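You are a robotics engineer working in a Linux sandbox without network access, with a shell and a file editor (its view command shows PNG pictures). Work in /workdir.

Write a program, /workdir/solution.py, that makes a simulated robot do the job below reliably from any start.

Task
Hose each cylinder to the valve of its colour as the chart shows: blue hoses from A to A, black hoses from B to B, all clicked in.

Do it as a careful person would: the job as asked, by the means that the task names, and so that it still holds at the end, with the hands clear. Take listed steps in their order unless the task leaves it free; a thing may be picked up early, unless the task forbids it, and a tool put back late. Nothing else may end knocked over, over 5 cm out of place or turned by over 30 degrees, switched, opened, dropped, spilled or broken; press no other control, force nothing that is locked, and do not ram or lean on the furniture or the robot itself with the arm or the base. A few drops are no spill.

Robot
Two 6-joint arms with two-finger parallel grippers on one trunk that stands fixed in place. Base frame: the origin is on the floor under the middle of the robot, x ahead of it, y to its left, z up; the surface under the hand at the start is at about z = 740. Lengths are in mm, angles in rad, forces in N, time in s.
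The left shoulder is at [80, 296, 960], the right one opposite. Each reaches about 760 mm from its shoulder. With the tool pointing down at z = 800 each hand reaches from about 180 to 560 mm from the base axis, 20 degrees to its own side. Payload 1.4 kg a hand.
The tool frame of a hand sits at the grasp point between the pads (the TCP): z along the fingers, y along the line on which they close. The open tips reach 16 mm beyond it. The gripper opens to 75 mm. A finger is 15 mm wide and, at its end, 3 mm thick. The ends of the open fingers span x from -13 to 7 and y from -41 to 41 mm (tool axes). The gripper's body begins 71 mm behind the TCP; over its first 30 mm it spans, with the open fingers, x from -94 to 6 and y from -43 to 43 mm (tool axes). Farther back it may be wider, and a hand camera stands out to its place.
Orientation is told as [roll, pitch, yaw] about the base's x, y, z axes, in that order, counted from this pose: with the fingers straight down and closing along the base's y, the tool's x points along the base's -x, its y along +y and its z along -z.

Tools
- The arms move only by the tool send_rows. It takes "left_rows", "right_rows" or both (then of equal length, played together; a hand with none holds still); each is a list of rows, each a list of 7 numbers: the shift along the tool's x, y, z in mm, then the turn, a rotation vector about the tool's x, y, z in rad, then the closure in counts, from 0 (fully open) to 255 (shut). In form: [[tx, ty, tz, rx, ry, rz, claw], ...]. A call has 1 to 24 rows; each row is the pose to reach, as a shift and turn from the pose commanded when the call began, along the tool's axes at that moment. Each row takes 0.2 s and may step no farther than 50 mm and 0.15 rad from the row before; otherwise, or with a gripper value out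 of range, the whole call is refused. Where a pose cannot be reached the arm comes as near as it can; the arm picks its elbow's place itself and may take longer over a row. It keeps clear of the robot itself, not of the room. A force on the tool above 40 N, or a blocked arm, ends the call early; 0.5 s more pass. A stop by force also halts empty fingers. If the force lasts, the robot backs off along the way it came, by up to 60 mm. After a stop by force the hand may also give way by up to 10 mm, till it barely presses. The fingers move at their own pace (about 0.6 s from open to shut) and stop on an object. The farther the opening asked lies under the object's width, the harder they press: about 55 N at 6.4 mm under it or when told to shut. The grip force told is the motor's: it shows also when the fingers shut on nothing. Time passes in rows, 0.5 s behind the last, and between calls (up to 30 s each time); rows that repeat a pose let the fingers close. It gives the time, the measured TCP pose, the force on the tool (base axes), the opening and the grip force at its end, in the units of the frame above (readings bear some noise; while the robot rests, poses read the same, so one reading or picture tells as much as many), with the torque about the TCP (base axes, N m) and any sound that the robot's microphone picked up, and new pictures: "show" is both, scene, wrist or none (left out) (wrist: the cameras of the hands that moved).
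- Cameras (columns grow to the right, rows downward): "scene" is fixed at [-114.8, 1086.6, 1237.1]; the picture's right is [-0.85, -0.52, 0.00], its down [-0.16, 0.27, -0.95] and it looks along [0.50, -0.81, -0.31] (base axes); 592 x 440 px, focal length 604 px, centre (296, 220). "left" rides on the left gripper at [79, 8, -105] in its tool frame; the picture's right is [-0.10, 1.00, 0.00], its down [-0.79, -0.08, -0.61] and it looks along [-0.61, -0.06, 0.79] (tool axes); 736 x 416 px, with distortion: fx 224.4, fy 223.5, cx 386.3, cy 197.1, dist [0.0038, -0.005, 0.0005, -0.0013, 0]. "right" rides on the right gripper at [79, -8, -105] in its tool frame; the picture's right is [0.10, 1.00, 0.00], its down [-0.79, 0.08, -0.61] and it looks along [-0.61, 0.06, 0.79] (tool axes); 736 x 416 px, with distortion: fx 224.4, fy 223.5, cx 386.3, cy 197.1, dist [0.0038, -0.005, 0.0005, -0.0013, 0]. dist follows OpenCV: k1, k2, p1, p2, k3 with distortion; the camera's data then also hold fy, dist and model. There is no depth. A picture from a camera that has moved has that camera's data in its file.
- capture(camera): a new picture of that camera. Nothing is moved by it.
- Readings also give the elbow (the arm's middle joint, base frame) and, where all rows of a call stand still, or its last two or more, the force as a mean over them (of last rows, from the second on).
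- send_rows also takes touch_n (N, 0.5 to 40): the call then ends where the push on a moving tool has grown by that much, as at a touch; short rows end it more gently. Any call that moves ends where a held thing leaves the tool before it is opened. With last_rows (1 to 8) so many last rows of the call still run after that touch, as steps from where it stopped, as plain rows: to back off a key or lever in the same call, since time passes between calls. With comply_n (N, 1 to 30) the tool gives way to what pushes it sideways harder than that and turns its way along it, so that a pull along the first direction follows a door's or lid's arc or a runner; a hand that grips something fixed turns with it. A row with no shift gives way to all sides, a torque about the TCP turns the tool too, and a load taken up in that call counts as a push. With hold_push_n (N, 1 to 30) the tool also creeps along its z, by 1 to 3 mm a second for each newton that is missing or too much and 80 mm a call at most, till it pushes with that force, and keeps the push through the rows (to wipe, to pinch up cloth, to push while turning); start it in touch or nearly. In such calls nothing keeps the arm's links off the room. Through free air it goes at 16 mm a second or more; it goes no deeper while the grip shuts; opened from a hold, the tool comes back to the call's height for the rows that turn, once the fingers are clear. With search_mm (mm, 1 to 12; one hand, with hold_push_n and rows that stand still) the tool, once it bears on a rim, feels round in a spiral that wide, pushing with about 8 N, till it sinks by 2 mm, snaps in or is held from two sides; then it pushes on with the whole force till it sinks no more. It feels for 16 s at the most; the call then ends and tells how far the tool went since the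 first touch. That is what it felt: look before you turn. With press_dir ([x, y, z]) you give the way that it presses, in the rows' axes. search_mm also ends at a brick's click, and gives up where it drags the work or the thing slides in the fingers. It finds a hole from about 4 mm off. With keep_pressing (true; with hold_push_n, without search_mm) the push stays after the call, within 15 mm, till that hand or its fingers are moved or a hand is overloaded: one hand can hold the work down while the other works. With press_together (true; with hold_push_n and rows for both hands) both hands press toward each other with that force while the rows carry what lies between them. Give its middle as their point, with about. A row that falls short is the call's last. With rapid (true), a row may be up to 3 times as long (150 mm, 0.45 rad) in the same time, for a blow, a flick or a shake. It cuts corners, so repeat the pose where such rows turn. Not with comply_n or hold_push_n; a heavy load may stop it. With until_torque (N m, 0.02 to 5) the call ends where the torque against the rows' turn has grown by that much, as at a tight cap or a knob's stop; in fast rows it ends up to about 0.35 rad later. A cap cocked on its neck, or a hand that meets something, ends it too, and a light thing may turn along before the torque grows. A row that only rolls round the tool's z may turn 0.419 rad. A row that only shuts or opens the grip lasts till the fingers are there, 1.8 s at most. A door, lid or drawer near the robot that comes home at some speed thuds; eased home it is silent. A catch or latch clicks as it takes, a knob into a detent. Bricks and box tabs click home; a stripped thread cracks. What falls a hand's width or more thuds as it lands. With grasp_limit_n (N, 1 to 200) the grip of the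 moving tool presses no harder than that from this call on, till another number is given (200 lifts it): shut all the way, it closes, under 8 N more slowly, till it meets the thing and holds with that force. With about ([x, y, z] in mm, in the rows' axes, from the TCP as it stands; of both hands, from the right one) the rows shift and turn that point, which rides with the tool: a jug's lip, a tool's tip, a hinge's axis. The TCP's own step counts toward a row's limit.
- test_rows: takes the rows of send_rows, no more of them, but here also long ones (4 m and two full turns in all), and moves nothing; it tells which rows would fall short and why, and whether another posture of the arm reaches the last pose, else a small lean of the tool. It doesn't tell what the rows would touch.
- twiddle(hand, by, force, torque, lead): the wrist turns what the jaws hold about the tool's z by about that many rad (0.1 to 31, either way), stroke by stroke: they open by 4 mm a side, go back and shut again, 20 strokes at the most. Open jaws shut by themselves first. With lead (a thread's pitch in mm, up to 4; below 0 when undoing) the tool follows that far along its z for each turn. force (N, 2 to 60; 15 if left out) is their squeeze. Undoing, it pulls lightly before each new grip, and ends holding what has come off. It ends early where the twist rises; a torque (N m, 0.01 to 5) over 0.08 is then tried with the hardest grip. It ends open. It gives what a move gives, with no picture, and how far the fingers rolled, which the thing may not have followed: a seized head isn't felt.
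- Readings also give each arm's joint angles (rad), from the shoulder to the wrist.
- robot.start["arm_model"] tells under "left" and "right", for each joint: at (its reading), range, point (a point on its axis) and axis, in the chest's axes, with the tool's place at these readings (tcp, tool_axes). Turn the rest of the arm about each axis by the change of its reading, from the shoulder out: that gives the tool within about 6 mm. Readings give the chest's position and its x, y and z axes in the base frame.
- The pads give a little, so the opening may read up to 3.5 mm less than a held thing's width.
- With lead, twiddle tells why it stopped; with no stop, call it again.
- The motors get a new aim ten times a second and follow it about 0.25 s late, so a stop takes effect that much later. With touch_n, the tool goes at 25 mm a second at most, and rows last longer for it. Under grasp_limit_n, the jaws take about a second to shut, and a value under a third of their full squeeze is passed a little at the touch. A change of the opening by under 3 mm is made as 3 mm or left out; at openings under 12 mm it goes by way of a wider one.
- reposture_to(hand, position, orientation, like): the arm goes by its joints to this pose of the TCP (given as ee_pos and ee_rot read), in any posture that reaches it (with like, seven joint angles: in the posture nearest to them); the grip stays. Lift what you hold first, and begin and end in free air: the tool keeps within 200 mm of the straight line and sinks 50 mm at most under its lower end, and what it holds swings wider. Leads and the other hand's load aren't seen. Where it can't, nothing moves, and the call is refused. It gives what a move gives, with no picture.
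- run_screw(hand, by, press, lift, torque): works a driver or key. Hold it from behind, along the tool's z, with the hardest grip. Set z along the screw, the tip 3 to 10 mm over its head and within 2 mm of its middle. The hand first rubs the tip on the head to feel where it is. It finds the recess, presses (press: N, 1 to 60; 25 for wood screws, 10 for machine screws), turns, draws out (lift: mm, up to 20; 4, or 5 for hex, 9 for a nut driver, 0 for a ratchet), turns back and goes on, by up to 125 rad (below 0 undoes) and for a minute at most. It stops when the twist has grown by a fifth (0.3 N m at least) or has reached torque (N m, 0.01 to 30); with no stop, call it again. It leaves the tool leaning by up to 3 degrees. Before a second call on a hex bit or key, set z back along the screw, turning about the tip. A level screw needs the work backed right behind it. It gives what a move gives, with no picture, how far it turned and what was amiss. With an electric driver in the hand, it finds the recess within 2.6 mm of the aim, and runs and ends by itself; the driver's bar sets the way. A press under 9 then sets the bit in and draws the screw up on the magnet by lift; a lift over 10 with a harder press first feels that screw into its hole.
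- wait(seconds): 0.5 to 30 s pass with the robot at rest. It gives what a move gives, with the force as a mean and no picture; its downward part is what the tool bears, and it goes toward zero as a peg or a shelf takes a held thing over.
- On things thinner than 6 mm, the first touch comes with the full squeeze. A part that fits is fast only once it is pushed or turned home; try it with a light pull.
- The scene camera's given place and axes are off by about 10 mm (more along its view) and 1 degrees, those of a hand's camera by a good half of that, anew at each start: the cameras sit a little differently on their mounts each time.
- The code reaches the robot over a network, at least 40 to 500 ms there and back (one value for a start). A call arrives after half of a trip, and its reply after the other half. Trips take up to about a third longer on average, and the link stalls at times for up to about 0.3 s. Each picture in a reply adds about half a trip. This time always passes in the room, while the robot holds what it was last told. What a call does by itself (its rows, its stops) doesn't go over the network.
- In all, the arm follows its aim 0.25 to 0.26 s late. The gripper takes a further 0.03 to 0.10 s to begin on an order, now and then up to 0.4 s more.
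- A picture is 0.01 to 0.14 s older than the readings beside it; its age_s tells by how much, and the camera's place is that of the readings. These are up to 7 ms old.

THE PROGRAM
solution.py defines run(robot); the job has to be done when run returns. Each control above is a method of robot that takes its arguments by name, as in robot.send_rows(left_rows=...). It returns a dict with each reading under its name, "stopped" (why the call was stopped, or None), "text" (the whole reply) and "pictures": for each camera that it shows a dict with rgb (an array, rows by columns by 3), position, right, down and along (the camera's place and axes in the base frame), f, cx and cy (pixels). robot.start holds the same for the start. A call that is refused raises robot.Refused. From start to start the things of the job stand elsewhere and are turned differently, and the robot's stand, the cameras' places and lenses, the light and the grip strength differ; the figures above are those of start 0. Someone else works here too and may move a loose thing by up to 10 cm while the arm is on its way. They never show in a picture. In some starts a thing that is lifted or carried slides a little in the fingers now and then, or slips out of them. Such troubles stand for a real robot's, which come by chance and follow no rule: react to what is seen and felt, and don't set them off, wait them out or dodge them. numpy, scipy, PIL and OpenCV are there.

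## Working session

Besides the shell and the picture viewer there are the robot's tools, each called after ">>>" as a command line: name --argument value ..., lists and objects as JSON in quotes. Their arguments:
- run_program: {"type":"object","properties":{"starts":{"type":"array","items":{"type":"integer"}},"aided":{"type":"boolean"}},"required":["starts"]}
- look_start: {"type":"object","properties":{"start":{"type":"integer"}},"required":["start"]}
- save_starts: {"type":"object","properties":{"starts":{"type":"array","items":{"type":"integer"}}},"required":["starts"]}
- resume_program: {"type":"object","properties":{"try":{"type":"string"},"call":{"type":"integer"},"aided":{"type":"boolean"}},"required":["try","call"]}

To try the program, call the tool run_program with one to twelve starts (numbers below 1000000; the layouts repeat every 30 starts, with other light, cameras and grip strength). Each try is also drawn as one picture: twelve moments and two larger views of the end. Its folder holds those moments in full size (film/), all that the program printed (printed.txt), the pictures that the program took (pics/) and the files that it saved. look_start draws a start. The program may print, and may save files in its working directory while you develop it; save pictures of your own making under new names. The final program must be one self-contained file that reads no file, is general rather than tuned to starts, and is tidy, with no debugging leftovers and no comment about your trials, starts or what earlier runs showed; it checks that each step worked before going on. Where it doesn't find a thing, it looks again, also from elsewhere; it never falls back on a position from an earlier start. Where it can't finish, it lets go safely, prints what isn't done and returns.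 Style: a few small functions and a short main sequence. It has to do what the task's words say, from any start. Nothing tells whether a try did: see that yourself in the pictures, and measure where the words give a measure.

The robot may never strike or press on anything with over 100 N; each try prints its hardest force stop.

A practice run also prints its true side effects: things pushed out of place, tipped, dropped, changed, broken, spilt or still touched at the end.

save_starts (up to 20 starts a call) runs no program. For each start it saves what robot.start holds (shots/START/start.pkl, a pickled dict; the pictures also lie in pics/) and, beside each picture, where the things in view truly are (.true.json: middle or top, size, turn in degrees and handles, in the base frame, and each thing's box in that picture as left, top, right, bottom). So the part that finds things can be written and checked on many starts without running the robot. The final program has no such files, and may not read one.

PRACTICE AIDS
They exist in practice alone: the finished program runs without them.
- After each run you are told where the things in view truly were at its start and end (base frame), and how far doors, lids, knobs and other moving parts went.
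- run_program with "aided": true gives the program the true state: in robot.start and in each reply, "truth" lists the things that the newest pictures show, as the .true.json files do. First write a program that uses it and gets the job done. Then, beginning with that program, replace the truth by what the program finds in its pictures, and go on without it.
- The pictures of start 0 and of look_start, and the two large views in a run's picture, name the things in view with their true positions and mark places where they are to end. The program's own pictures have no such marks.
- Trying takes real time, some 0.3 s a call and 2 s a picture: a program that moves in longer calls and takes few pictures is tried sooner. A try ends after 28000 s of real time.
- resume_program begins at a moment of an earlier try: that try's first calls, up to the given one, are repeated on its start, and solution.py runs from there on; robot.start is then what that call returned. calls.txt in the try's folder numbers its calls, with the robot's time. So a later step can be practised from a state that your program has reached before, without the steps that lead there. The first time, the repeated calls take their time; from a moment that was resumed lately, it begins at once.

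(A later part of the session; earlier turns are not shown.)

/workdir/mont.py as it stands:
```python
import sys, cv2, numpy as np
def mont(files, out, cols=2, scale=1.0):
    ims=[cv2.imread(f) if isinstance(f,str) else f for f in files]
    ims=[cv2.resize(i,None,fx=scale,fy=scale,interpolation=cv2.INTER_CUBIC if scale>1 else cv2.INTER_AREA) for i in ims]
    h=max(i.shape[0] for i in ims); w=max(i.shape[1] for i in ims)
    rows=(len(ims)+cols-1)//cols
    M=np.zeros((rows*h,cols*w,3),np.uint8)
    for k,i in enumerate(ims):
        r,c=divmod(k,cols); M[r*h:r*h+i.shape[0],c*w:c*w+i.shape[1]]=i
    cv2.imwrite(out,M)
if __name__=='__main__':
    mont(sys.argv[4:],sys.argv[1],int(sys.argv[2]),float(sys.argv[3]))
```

View /workdir/v/a.png

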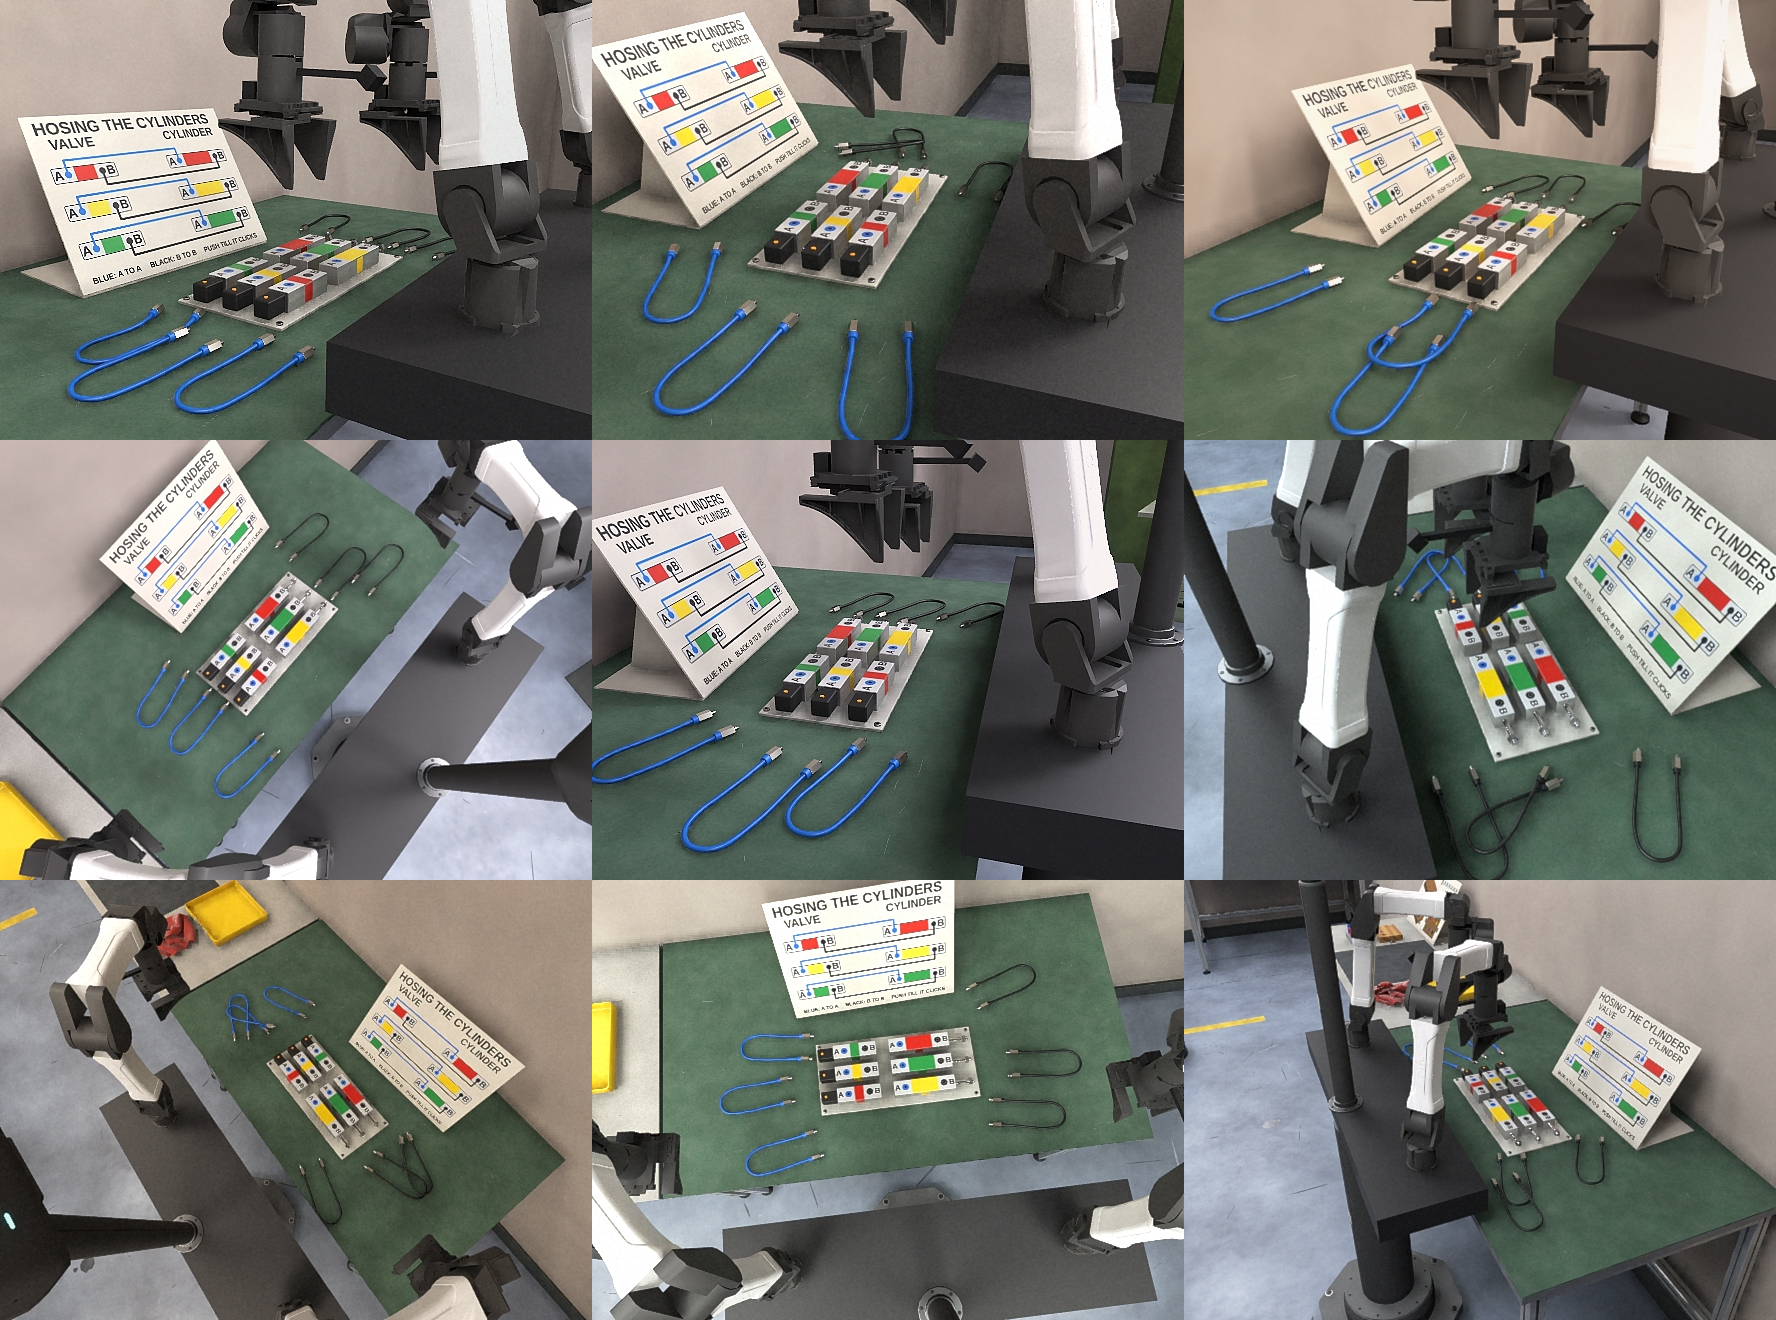

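View /workdir/v/b.png

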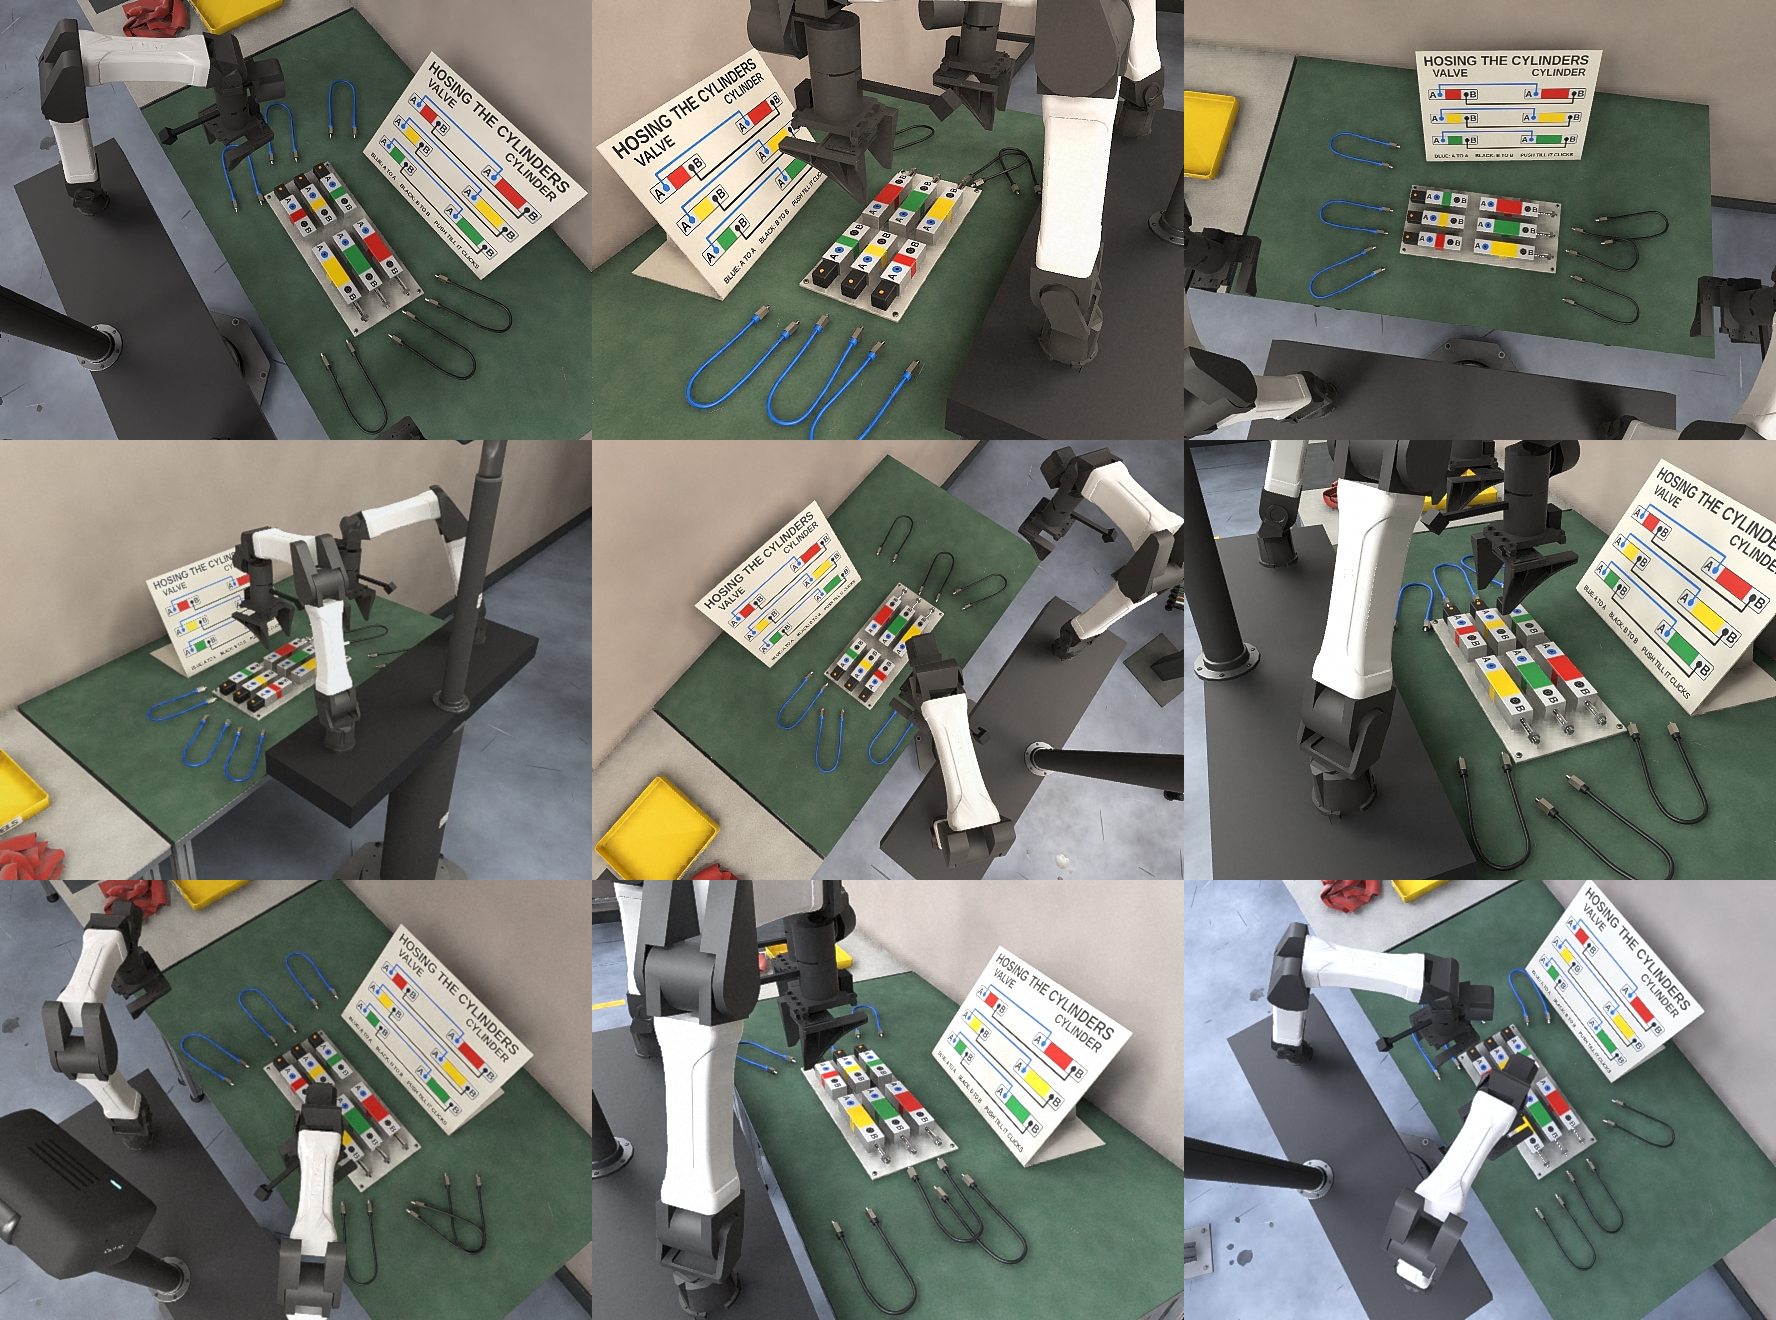

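View /workdir/v/c.png

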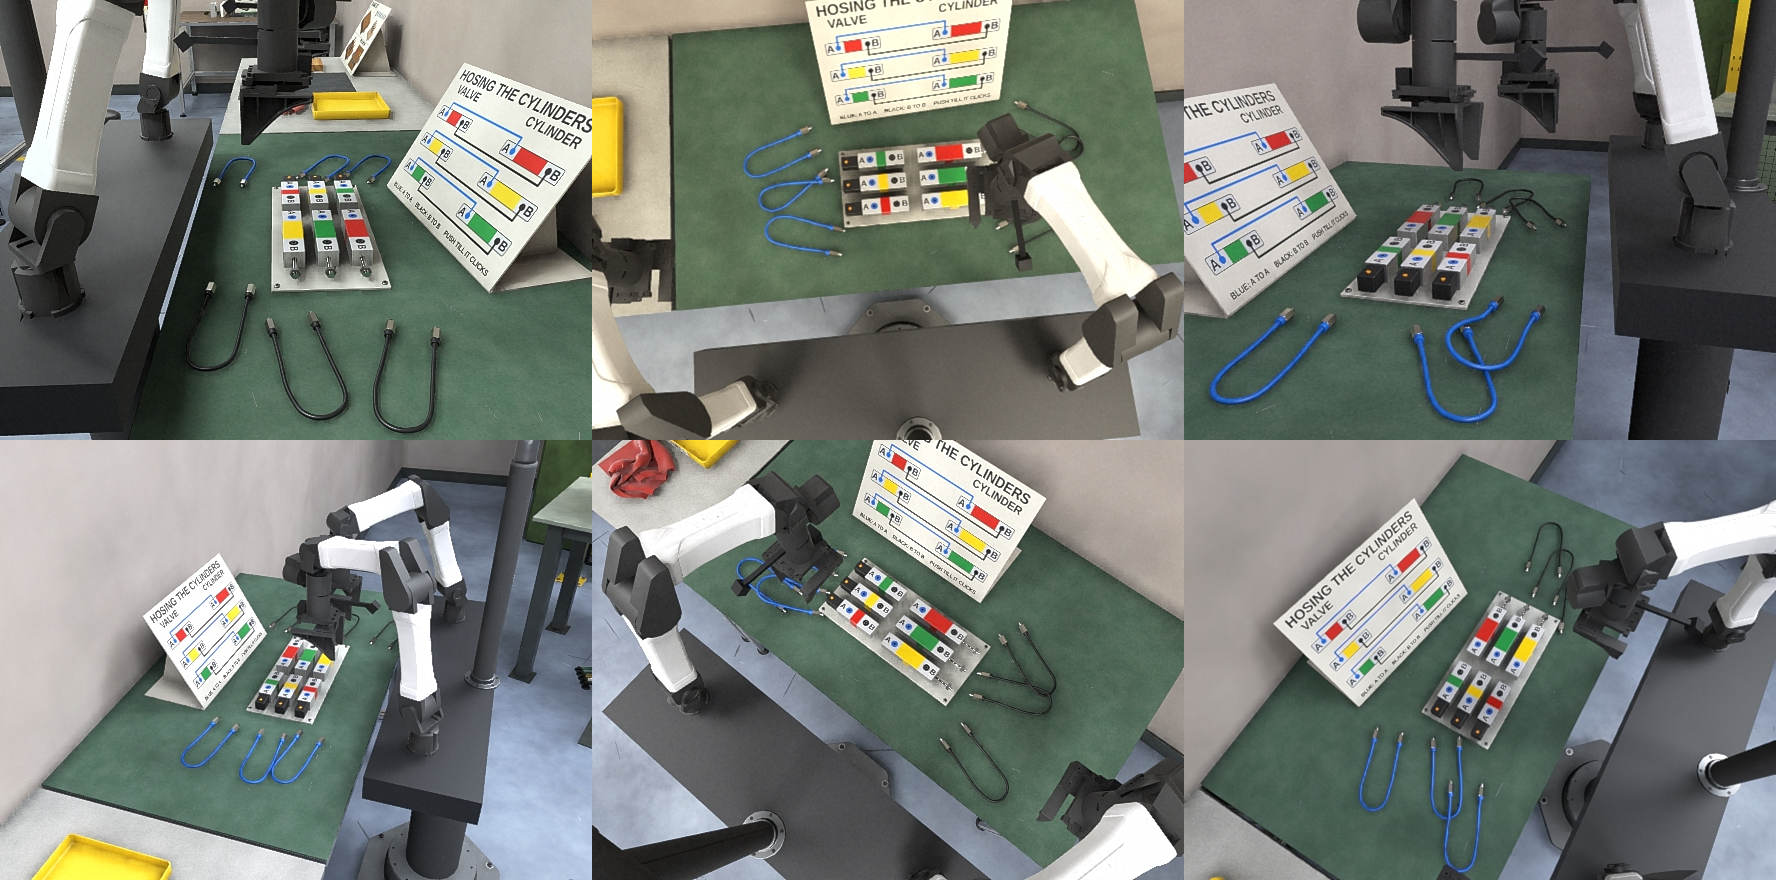

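```bash
mkdir -p /workdir/dev && cd /workdir/dev && cat > base.py <<'E'
import time, pickle
import numpy as np, cv2
from scipy.spatial.transform import Rotation as Rot
from scipy.optimize import least_squares
np.set_printoptions(precision=3, suppress=True, linewidth=200)
DOWN = np.diag([-1.0, 1.0, -1.0])
JOINTS = [0, 1, 3, 4, 5, 6]

def rv(v):
    return cv2.Rodrigues(np.asarray(v, float))[0]
def logr(R):
    return Rot.from_matrix(R).as_rotvec()
def pose(R, p):
    T = np.eye(4); T[:3, :3] = R; T[:3, 3] = p
    return T
def inv(T):
    return pose(T[:3, :3].T, -T[:3, :3].T @ T[:3, 3])
def unit(v):
    v = np.asarray(v, float); return v / np.linalg.norm(v)
def aim(p, yaw=0.0, lean=0.0, roll=0.0):
    """lean>0: fingers point away from the camera's side (forward)"""
    return pose(rv([0, 0, yaw]) @ rv([0, -lean, 0]) @ rv([roll,0,0]) @ DOWN, p)

class Arm:
    def __init__(s, robot, side):
        s.robot, s.side = robot, side
        st = robot.start
        m = st['arm_model'][side] if 'arm_model' in st else MODEL[side]
        s.chest = pose(np.array(st['chest axes']).T, st['chest position'])
        s.q0 = np.array(m['at'])[JOINTS]
        s.lim = np.array(m['range'])[JOINTS]
        s.pt = np.array(m['point'])[JOINTS]
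        s.ax = np.array([unit(a) for a in np.array(m['axis'])[JOINTS]])
        s.T0 = pose(Rot.from_matrix(np.array(m['tool_axes']).T).as_matrix(), m['tcp'])
        s.read(st)
        s.cmd = s.T.copy()
        s.claw = int(round(255*(1-s.width/75))) if s.width>70 else 255
    def read(s, r):
        s.last = r
        s.T = pose(Rot.from_euler('xyz', r[s.side + '_ee_rot']).as_matrix() @ DOWN, r[s.side + '_ee_pos'])
        s.q = np.array(r[s.side + '_joint angles'])[JOINTS]
        s.width = r[s.side + '_grip_width']
        s.F = np.array(r[s.side + '_wrist_force'])
    def fk(s, q, jac=False):
        T = s.chest.copy(); A = []; P = []
        for i in range(6):
            A.append(T[:3, :3] @ s.ax[i]); P.append(T[:3, :3] @ s.pt[i] + T[:3, 3])
            R = rv(s.ax[i] * (q[i] - s.q0[i]))
            T = T @ pose(R, s.pt[i] - R @ s.pt[i])
        T = T @ s.T0
        if not jac: return T
        A = np.array(A); P = np.array(P)
        return T, np.vstack([np.cross(A, T[:3, 3] - P).T, A.T]), P
    def ik(s, T, q=None, margin=0.03):
        q = np.array(s.q if q is None else q, float)
        for _ in range(80):
            C, J, _p = s.fk(q, True)
            e = np.r_[T[:3, 3] - C[:3, 3], 200 * logr(T[:3, :3] @ C[:3, :3].T)]
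            if np.linalg.norm(e) < 0.02: break
            J[3:] *= 200
            d = np.linalg.solve(J.T @ J + 30 * np.eye(6), J.T @ e)
            d *= min(1, 0.4 / np.abs(d).max())
            q = np.clip(q + d, s.lim[:, 0] + margin, s.lim[:, 1] - margin)
        return q, np.linalg.norm(e)
    def send(s, poses, claw=None, **kw):
        if claw is not None: s.claw = claw
        r=None
        for k in range(0, len(poses), 24):
            rows = []
            for T in poses[k:k + 24]:
                D = inv(s.cmd) @ T
                rows.append([*map(float, D[:3, 3]), *map(float, logr(D[:3, :3])), int(s.claw)])
            kk=dict(kw)
            if k+24<len(poses): kk.pop('show',None)
            r = s.robot.send_rows(**{s.side + '_rows': rows}, **kk)
            s.read(r); LOG.append({k_:v for k_,v in r.items()})
            if r['stopped']:
                print('STOP', r['text']); s.cmd = s.T.copy(); break
            s.cmd = poses[min(k + 24, len(poses)) - 1].copy()
        return r
    def line(s, T, step=40, turn=0.13, start=None):
        A = s.cmd if start is None else start
        w = logr(T[:3, :3] @ A[:3, :3].T); d = T[:3, 3] - A[:3, 3]
        n = max(1, int(np.ceil(max(np.linalg.norm(d) / step, np.linalg.norm(w) / turn))))
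        return [pose(rv(w * k / n) @ A[:3, :3], A[:3, 3] + d * k / n) for k in range(1, n + 1)]
    def go(s, *Ts, claw=None, step=40, turn=0.13, hold=1, **kw):
        P=[]; A=s.cmd
        for T in Ts:
            P+=s.line(T, step, turn, A); A=T
        q,e=s.ik(Ts[-1])
        if e>1: print('IK miss', e, q)
        return s.send(P+[P[-1]]*hold, claw, **kw)
    def tell(s, tag=''):
        print(tag, s.side, 't',s.last['t'],'pos', s.T[:3, 3], 'err', s.T[:3, 3] - s.cmd[:3, 3], np.degrees(logr(s.T[:3, :3] @ s.cmd[:3, :3].T)), 'F', s.F, 'w', s.width, 'q', s.q)
LOG=[]
def dump():
    pickle.dump(LOG, open('log.pkl','wb'))
E
python3 - <<'E'
import pickle
s=pickle.load(open('/workdir/shots/13/start.pkl','rb'))
open('/workdir/dev/model.py','w').write('MODEL='+repr(s['arm_model'])+'\n')
E
cat > e1.py <<'E'
def run(robot):
    L=Arm(robot,'left'); R=Arm(robot,'right')
    LOG.append(robot.start)
    print(robot.start.get('truth'))
    r=L.go(aim([330,200,950]),show='wrist'); L.tell(); print(r['text']); print(r.keys())
    r=L.go(aim([380,30,900]),show='both'); L.tell()
    r=L.go(aim([400,60,850]),show='wrist'); L.tell()
    r=L.go(aim([400,60,820]),show='wrist'); L.tell()
    r=L.go(aim([400,-40,820]),show='wrist'); L.tell()
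    r=L.go(aim([400,60,860],-1.2),show='wrist'); L.tell()
    r=L.go(aim([305,240,850],-1.38),aim([305,240,775],-1.38),show='both'); L.tell()
    r=L.go(aim([305,240,800],-1.38,0.6),show='both'); L.tell()
    print(r['text'])
    dump()
E
cat base.py model.py e1.py > ../solution.py
```

```text
(no output)
```

>>> run_program --starts '[13]' --aided true

```text
start 13: the program ran to its end; ended at 15 s after 8 calls; force stops 0; side effects: none; picture: runs/003_start13/film.png
truly, at the start (base frame, mm): blue air hose middle [317.0, 342.0, 744.0]; blue hose plug middle [305.0, 240.0, 746.0], turned 11.0 degrees; blue hose plug middle [366.0, 251.0, 746.0], turned 10.0 degrees; blue air hose middle [474.0, 401.0, 744.0]; blue hose plug middle [450.0, 300.0, 746.0], turned 4.0 degrees; blue hose plug middle [512.0, 305.0, 746.0], turned 4.0 degrees; blue air hose middle [603.0, 342.0, 744.0]; blue hose plug middle [559.0, 248.0, 746.0], turned -8.0 degrees; blue hose plug middle [621.0, 240.0, 746.0], turned -8.0 degrees; black air hose middle [343.0, -308.0, 744.0]; black hose plug middle [330.0, -205.0, 746.0], turned -10.0 degrees; black hose plug middle [391.0, -216.0, 746.0], turned -10.0 degrees; black air hose middle [468.0, -375.0, 744.0]; black hose plug middle [447.0, -274.0, 746.0], turned -6.0 degrees; black hose plug middle [509.0, -280.0, 746.0], turned -6.0 degrees; black air hose middle [706.0, -311.0, 744.0]
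truly, at the end (base frame, mm): blue air hose middle [317.0, 342.0, 744.0]; blue hose plug middle [305.0, 240.0, 746.0], turned 11.0 degrees; blue hose plug middle [366.0, 251.0, 746.0], turned 10.0 degrees; blue air hose middle [474.0, 401.0, 744.0]; blue hose plug middle [450.0, 300.0, 746.0], turned 4.0 degrees; blue hose plug middle [512.0, 305.0, 746.0], turned 4.0 degrees; blue air hose middle [603.0, 342.0, 744.0]; blue hose plug middle [559.0, 248.0, 746.0], turned -8.0 degrees; blue hose plug middle [621.0, 240.0, 746.0], turned -8.0 degrees; black air hose middle [343.0, -308.0, 744.0]; black hose plug middle [330.0, -205.0, 746.0], turned -10.0 degrees; black hose plug middle [391.0, -216.0, 746.0], turned -10.0 degrees; black air hose middle [468.0, -375.0, 744.0]; black hose plug middle [447.0, -274.0, 746.0], turned -6.0 degrees; black hose plug middle [509.0, -280.0, 746.0], turned -6.0 degrees; black air hose middle [706.0, -311.0, 744.0]
grasp_force: 0.1
right_joint angles: [-0.478, 0.108, 0.0, 1.822, 1.211, 1.585, -0.48]
right_elbow: [103.0, -322.0, 1221.9]
left joints allow a turn about the tool's z of: [2.443, -1.745]
chest position: [-0.1, -0.1, 960.2]
chest axes: [[1.0, 0.0, 0.0], [0.0, 1.0, 0.0], [0.0, 0.0, 1.0]]
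dict_keys(['stopped', 'text', 't', 'left_ee_pos', 'left_ee_rot', 'left_wrist_force', 'left_torque', 'left_grip_width', 'left_grasp_force', 'left_joint angles', 'left_elbow', 'right_ee_pos', 'right_ee_rot', 'right_wrist_force', 'right_torque', 'right_grip_width', 'right_grasp_force', 'right_joint angles', 'right_elbow', "left joints allow a turn about the tool's z of", 'chest position', 'chest axes', 'truth', 'pictures'])
 left t 4.2 pos [378.   29.7 901.5] err [-2.  -0.3  1.5] [-0.401 -0.114 -0.287] F [-0.7  0.2 -0.1] w 74.9 q [0.641 0.745 1.115 1.276 1.566 0.634]
 left t 5.5 pos [398.5  59.4 854.2] err [-1.5 -0.6  4.2] [-0.229  0.    -0.   ] F [ 0.6 -0.7  1.1] w 74.9 q [0.56  0.777 1.248 1.114 1.567 0.56 ]
 left t 6.5 pos [400.1  60.2 822.2] err [0.1 0.2 2.2] [-0.229  0.115 -0.114] F [-0.6 -0.1  0.7] w 74.9 q [0.557 0.819 1.306 1.018 1.567 0.555]
 left t 7.9 pos [399.3 -38.8 822.3] err [-0.7  1.2  2.3] [-0.401  0.001 -0.401] F [-2.1  2.1 -0.3] w 74.9 q [0.723 1.131 0.719 1.288 1.566 0.716]
 left t 10.7 pos [397.5  59.6 859.3] err [-2.5 -0.4 -0.7] [0.172 0.19  0.058] F [ 2.7 -1.8  0.7] w 74.9 q [ 0.672  0.777  1.229  1.14   1.571 -0.525]
 left t 13.2 pos [305.4 236.3 776.4] err [ 0.4 -3.7  1.4] [-0.092 -0.426  0.058] F [ 0.   0.7 -0.3] w 74.9 q [ 0.4    0.346  2.328  0.461  1.573 -0.979]
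 left t 15.0 pos [303.2 239.6 800.2] err [-1.8 -0.4  0.2] [0.357 0.264 0.33 ] F [ 0.3 -0.6  0.4] w 74.9 q [ 0.023  0.12   2.519  0.361  0.993 -1.311]
t: 15.0
left_ee_pos: [303.2, 239.6, 800.2]
left_ee_rot: [-0.004, -0.593, -1.372]
left_wrist_force: [0.3, -0.6, 0.4]
left_torque: [0.01, 0.01, -0.01]
left_grip_width: 74.9
left_grasp_force: 0.0
left_joint angles: [0.023, 0.12, 0.0, 2.519, 0.361, 0.993, -1.311]
left_elbow: [112.0, 299.0, 1222.0]
right_ee_pos: [280.1, -439.9, 952.4]
right_ee_rot: [-0.012, 0.007, 0.0]
right_wrist_force: [-0.1, 0.5, -0.2]
right_torque: [-0.03, -0.02, 0.0]
right_grip_width: 74.9
right_grasp_force: 0.1
right_joint angles: [-0.478, 0.108, 0.0, 1.822, 1.211, 1.585, -0.48]
right_elbow: [103.0, -322.0, 1221.9]
left joints allow a turn about the tool's z of: [0.698, -3.665]
chest position: [-0.1, -0.1, 960.2]
chest axes: [[1.0, 0.0, 0.0], [0.0, 1.0, 0.0], [0.0, 0.0, 1.0]]
```

```bash
cd /workdir; ls -R runs | head -60; cat runs/003_start13/calls.txt | cut -c1-200; head -c 1500 runs/003_start13/printed.txt; python3 mont.py v/a.png 2 1.25 runs/003_start13/pics/*left.png
```

```text
runs:
003_start13

runs/003_start13:
calls.txt
film
film.png
log.pkl
pics
printed.txt
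solution.py

runs/003_start13/film:
00_0s.png
01_0s.png
02_4s.png
03_4s.png
04_11s.png
05_11s.png
06_13s.png
07_13s.png
08_15s.png
09_15s.png
10_15s.png
11_15s.png

runs/003_start13/pics:
000_left.json
000_left.png
000_right.json
000_right.png
000_scene.json
000_scene.png
001_left.json
001_left.png
002_left.json
002_left.png
002_scene.json
002_scene.png
003_left.json
003_left.png
004_left.json
004_left.png
005_left.json
005_left.png
006_left.json
006_left.png
008_left.json
008_left.png
008_scene.json
008_scene.png
009_left.json
009_left.png
009_scene.json
009_scene.png
1 2.4 s send_rows
2 4.2 s send_rows
3 5.5 s send_rows
4 6.5 s send_rows
5 7.9 s send_rows
6 10.7 s send_rows
7 13.2 s send_rows
8 15.0 s send_rows
[{'name': 'blue air hose', 'centre': [317.0, 342.0, 744.0], 'corners': [[301.0, 257.0, 746.0], [362.0, 268.0, 746.0], [327.0, 405.0, 743.0], [283.0, 398.0, 743.0]], 'top_z': 746.0}, {'name': 'blue hose plug', 'centre': [305.0, 240.0, 746.0], 'size': [15.0, 13.0, 38.0], 'yaw': 11.0, 'tilt': 90, 'foot_top_z': [740.0, 753.0]}, {'name': 'blue hose plug', 'centre': [366.0, 251.0, 746.0], 'size': [15.0, 13.0, 38.0], 'yaw': 10.0, 'tilt': 90, 'foot_top_z': [740.0, 753.0]}, {'name': 'blue air hose', 'centre': [474.0, 401.0, 744.0], 'corners': [[449.0, 317.0, 746.0], [510.0, 322.0, 746.0], [491.0, 462.0, 743.0], [446.0, 460.0, 743.0]], 'top_z': 746.0}, {'name': 'blue hose plug', 'centre': [450.0, 300.0, 746.0], 'size': [15.0, 13.0, 38.0], 'yaw': 4.0, 'tilt': 90, 'foot_top_z': [740.0, 753.0]}, {'name': 'blue hose plug', 'centre': [512.0, 305.0, 746.0], 'size': [15.0, 13.0, 38.0], 'yaw': 4.0, 'tilt': 90, 'foot_top_z': [740.0, 753.0]}, {'name': 'blue air hose', 'centre': [603.0, 342.0, 744.0], 'corners': [[623.0, 257.0, 746.0], [632.0, 398.0, 743.0], [588.0, 405.0, 743.0], [561.0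, 265.0, 746.0]], 'top_z': 746.0}, {'name': 'blue hose plug', 'centre': [559.0, 248.0, 746.0], 'size': [15.0, 13.0, 38.0], 'yaw': -8.0, 'tilt': 90, 'foot_top_z': [740.0, 753.0]}, {'name': 'blue hose plug', 'centre': [621.0, 240.0, 746.0], 'size': [15.0, 13.0, 38.0], 'yaw': -8.0, 'tilt': 90, 'foot_top_z': [740.0, 753.0]}, {'name': 'black air hose', 'centre': [343.0, -308.0, 744.0], 'corners': [[355.0, -372.0, 743.0
```

View /workdir/v/a.png

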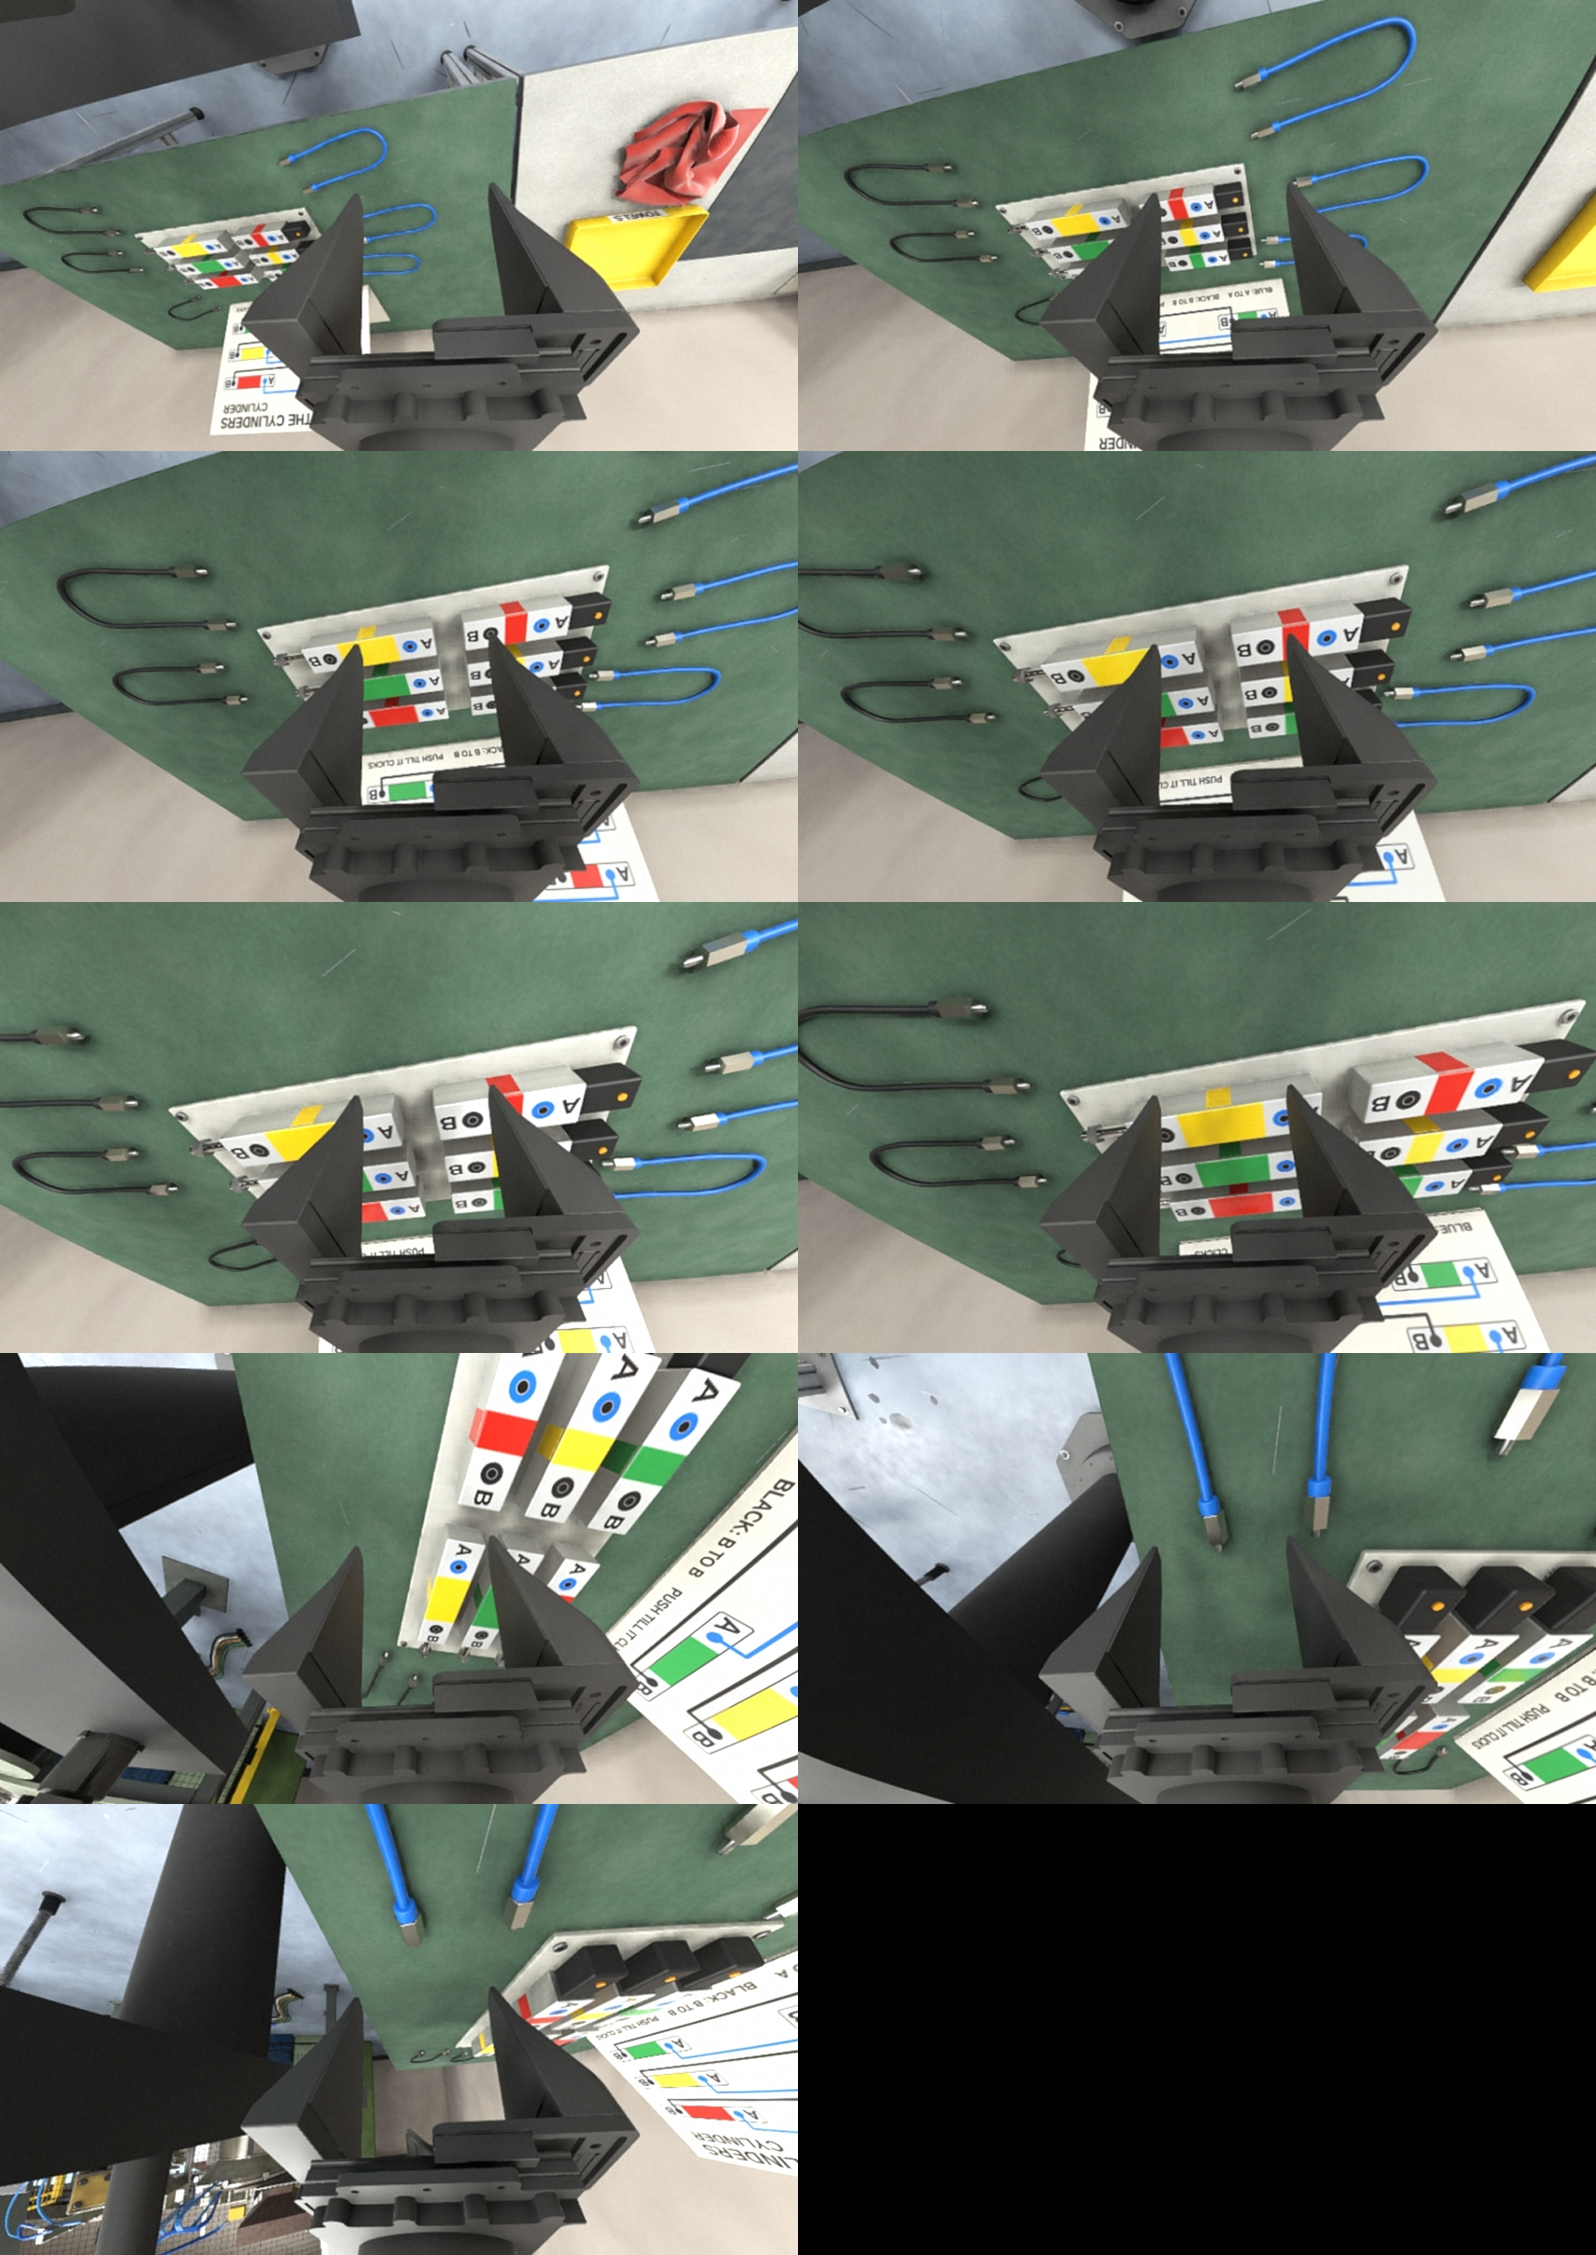

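View /workdir/runs/003_start13/film.png

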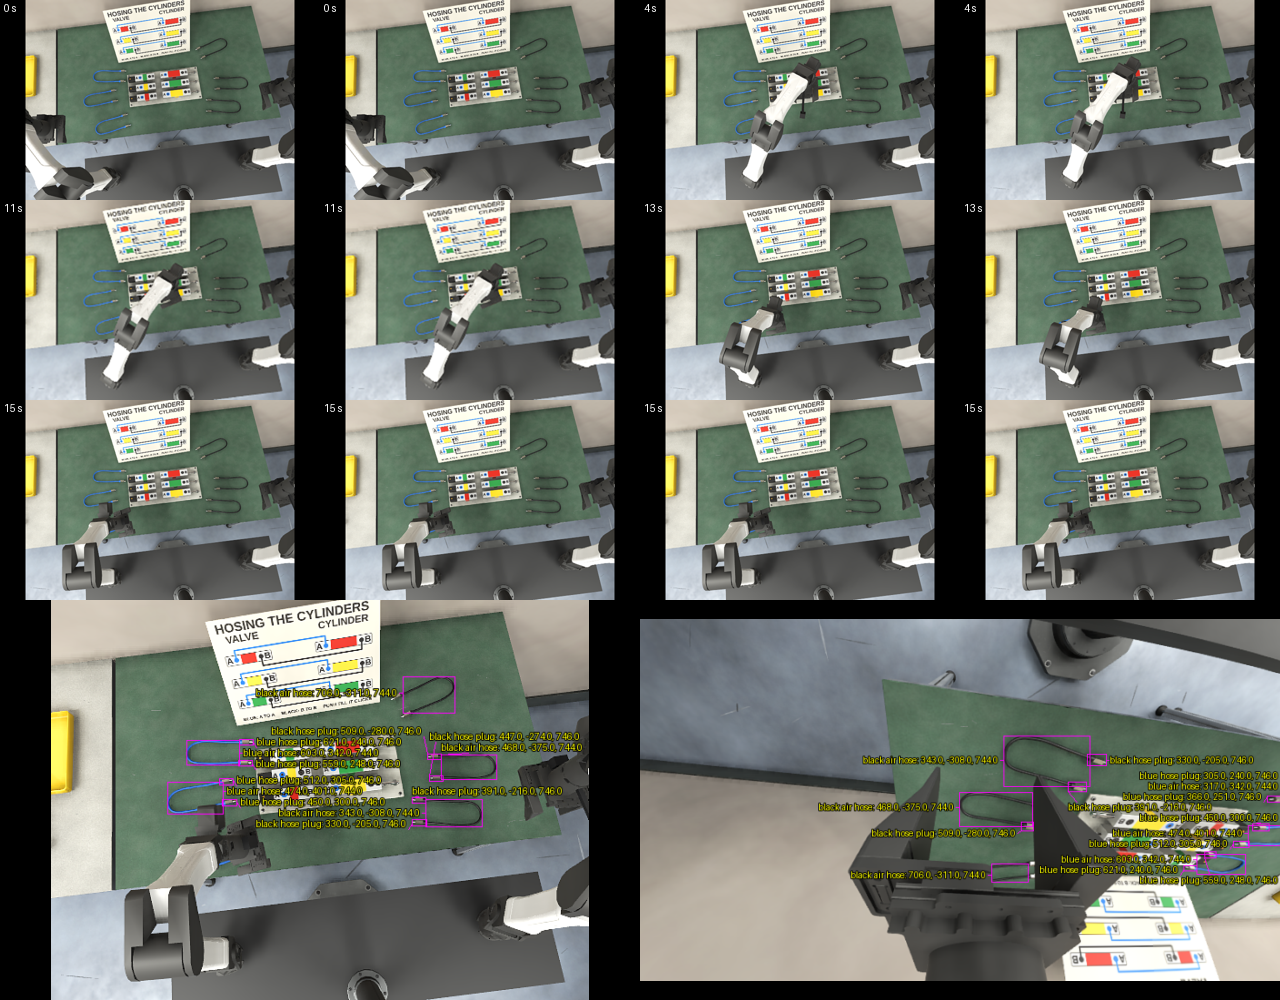

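```bash
cd /workdir/dev && cat > e2.py <<'E'
def brief(r):
    for t in r.get('truth',[]):
        if t['name'].startswith('blue'): print('   ',{k:v for k,v in t.items() if k not in('size',)})
def run(robot):
    L=Arm(robot,'left'); R=Arm(robot,'right')
    LOG.append(robot.start)
    R.go(aim([300,-250,950]))
    R.go(aim([330,-100,880],1.4,0.3))
    h=np.radians(-93); p=np.array([428,249,757.]); ln=0.5
    r=L.go(aim(p+[0,0,100],h,ln),claw=150); L.tell()
    r=L.go(aim(p+[0,0,20],h,ln),show='both'); L.tell()
    r=L.go(aim(p+[0,0,-15],h,ln),touch_n=6,show='both'); L.tell()
    T=L.T.copy(); T[2,3]+=1.5
    r=L.go(T,claw=255,hold=4,show='both'); L.tell(); print(r['text'])
    def look():
        L.tell(); 
        for c in ('scene','left','right'):
            r=robot.capture(camera=c); LOG.append(r)
            if c=='scene': brief(r)
    r=L.go(aim(p+[0,0,60],h,ln),step=15); look()
    r=L.go(aim(p+[0,0,200],h,ln),step=15,hold=5); look()
    r=L.go(aim(p+[0,0,200],h,ln-0.8),step=15,hold=5); look()
    r=L.go(aim(p+[0,0,200],h,ln-np.pi/2),step=15,hold=5); look()
    r=L.go(aim(p+[0,0,100],h,ln-np.pi/2),step=15,hold=5); look()
    dump()
E
cat base.py model.py e2.py > ../solution.py
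```

```text
(no output)
```

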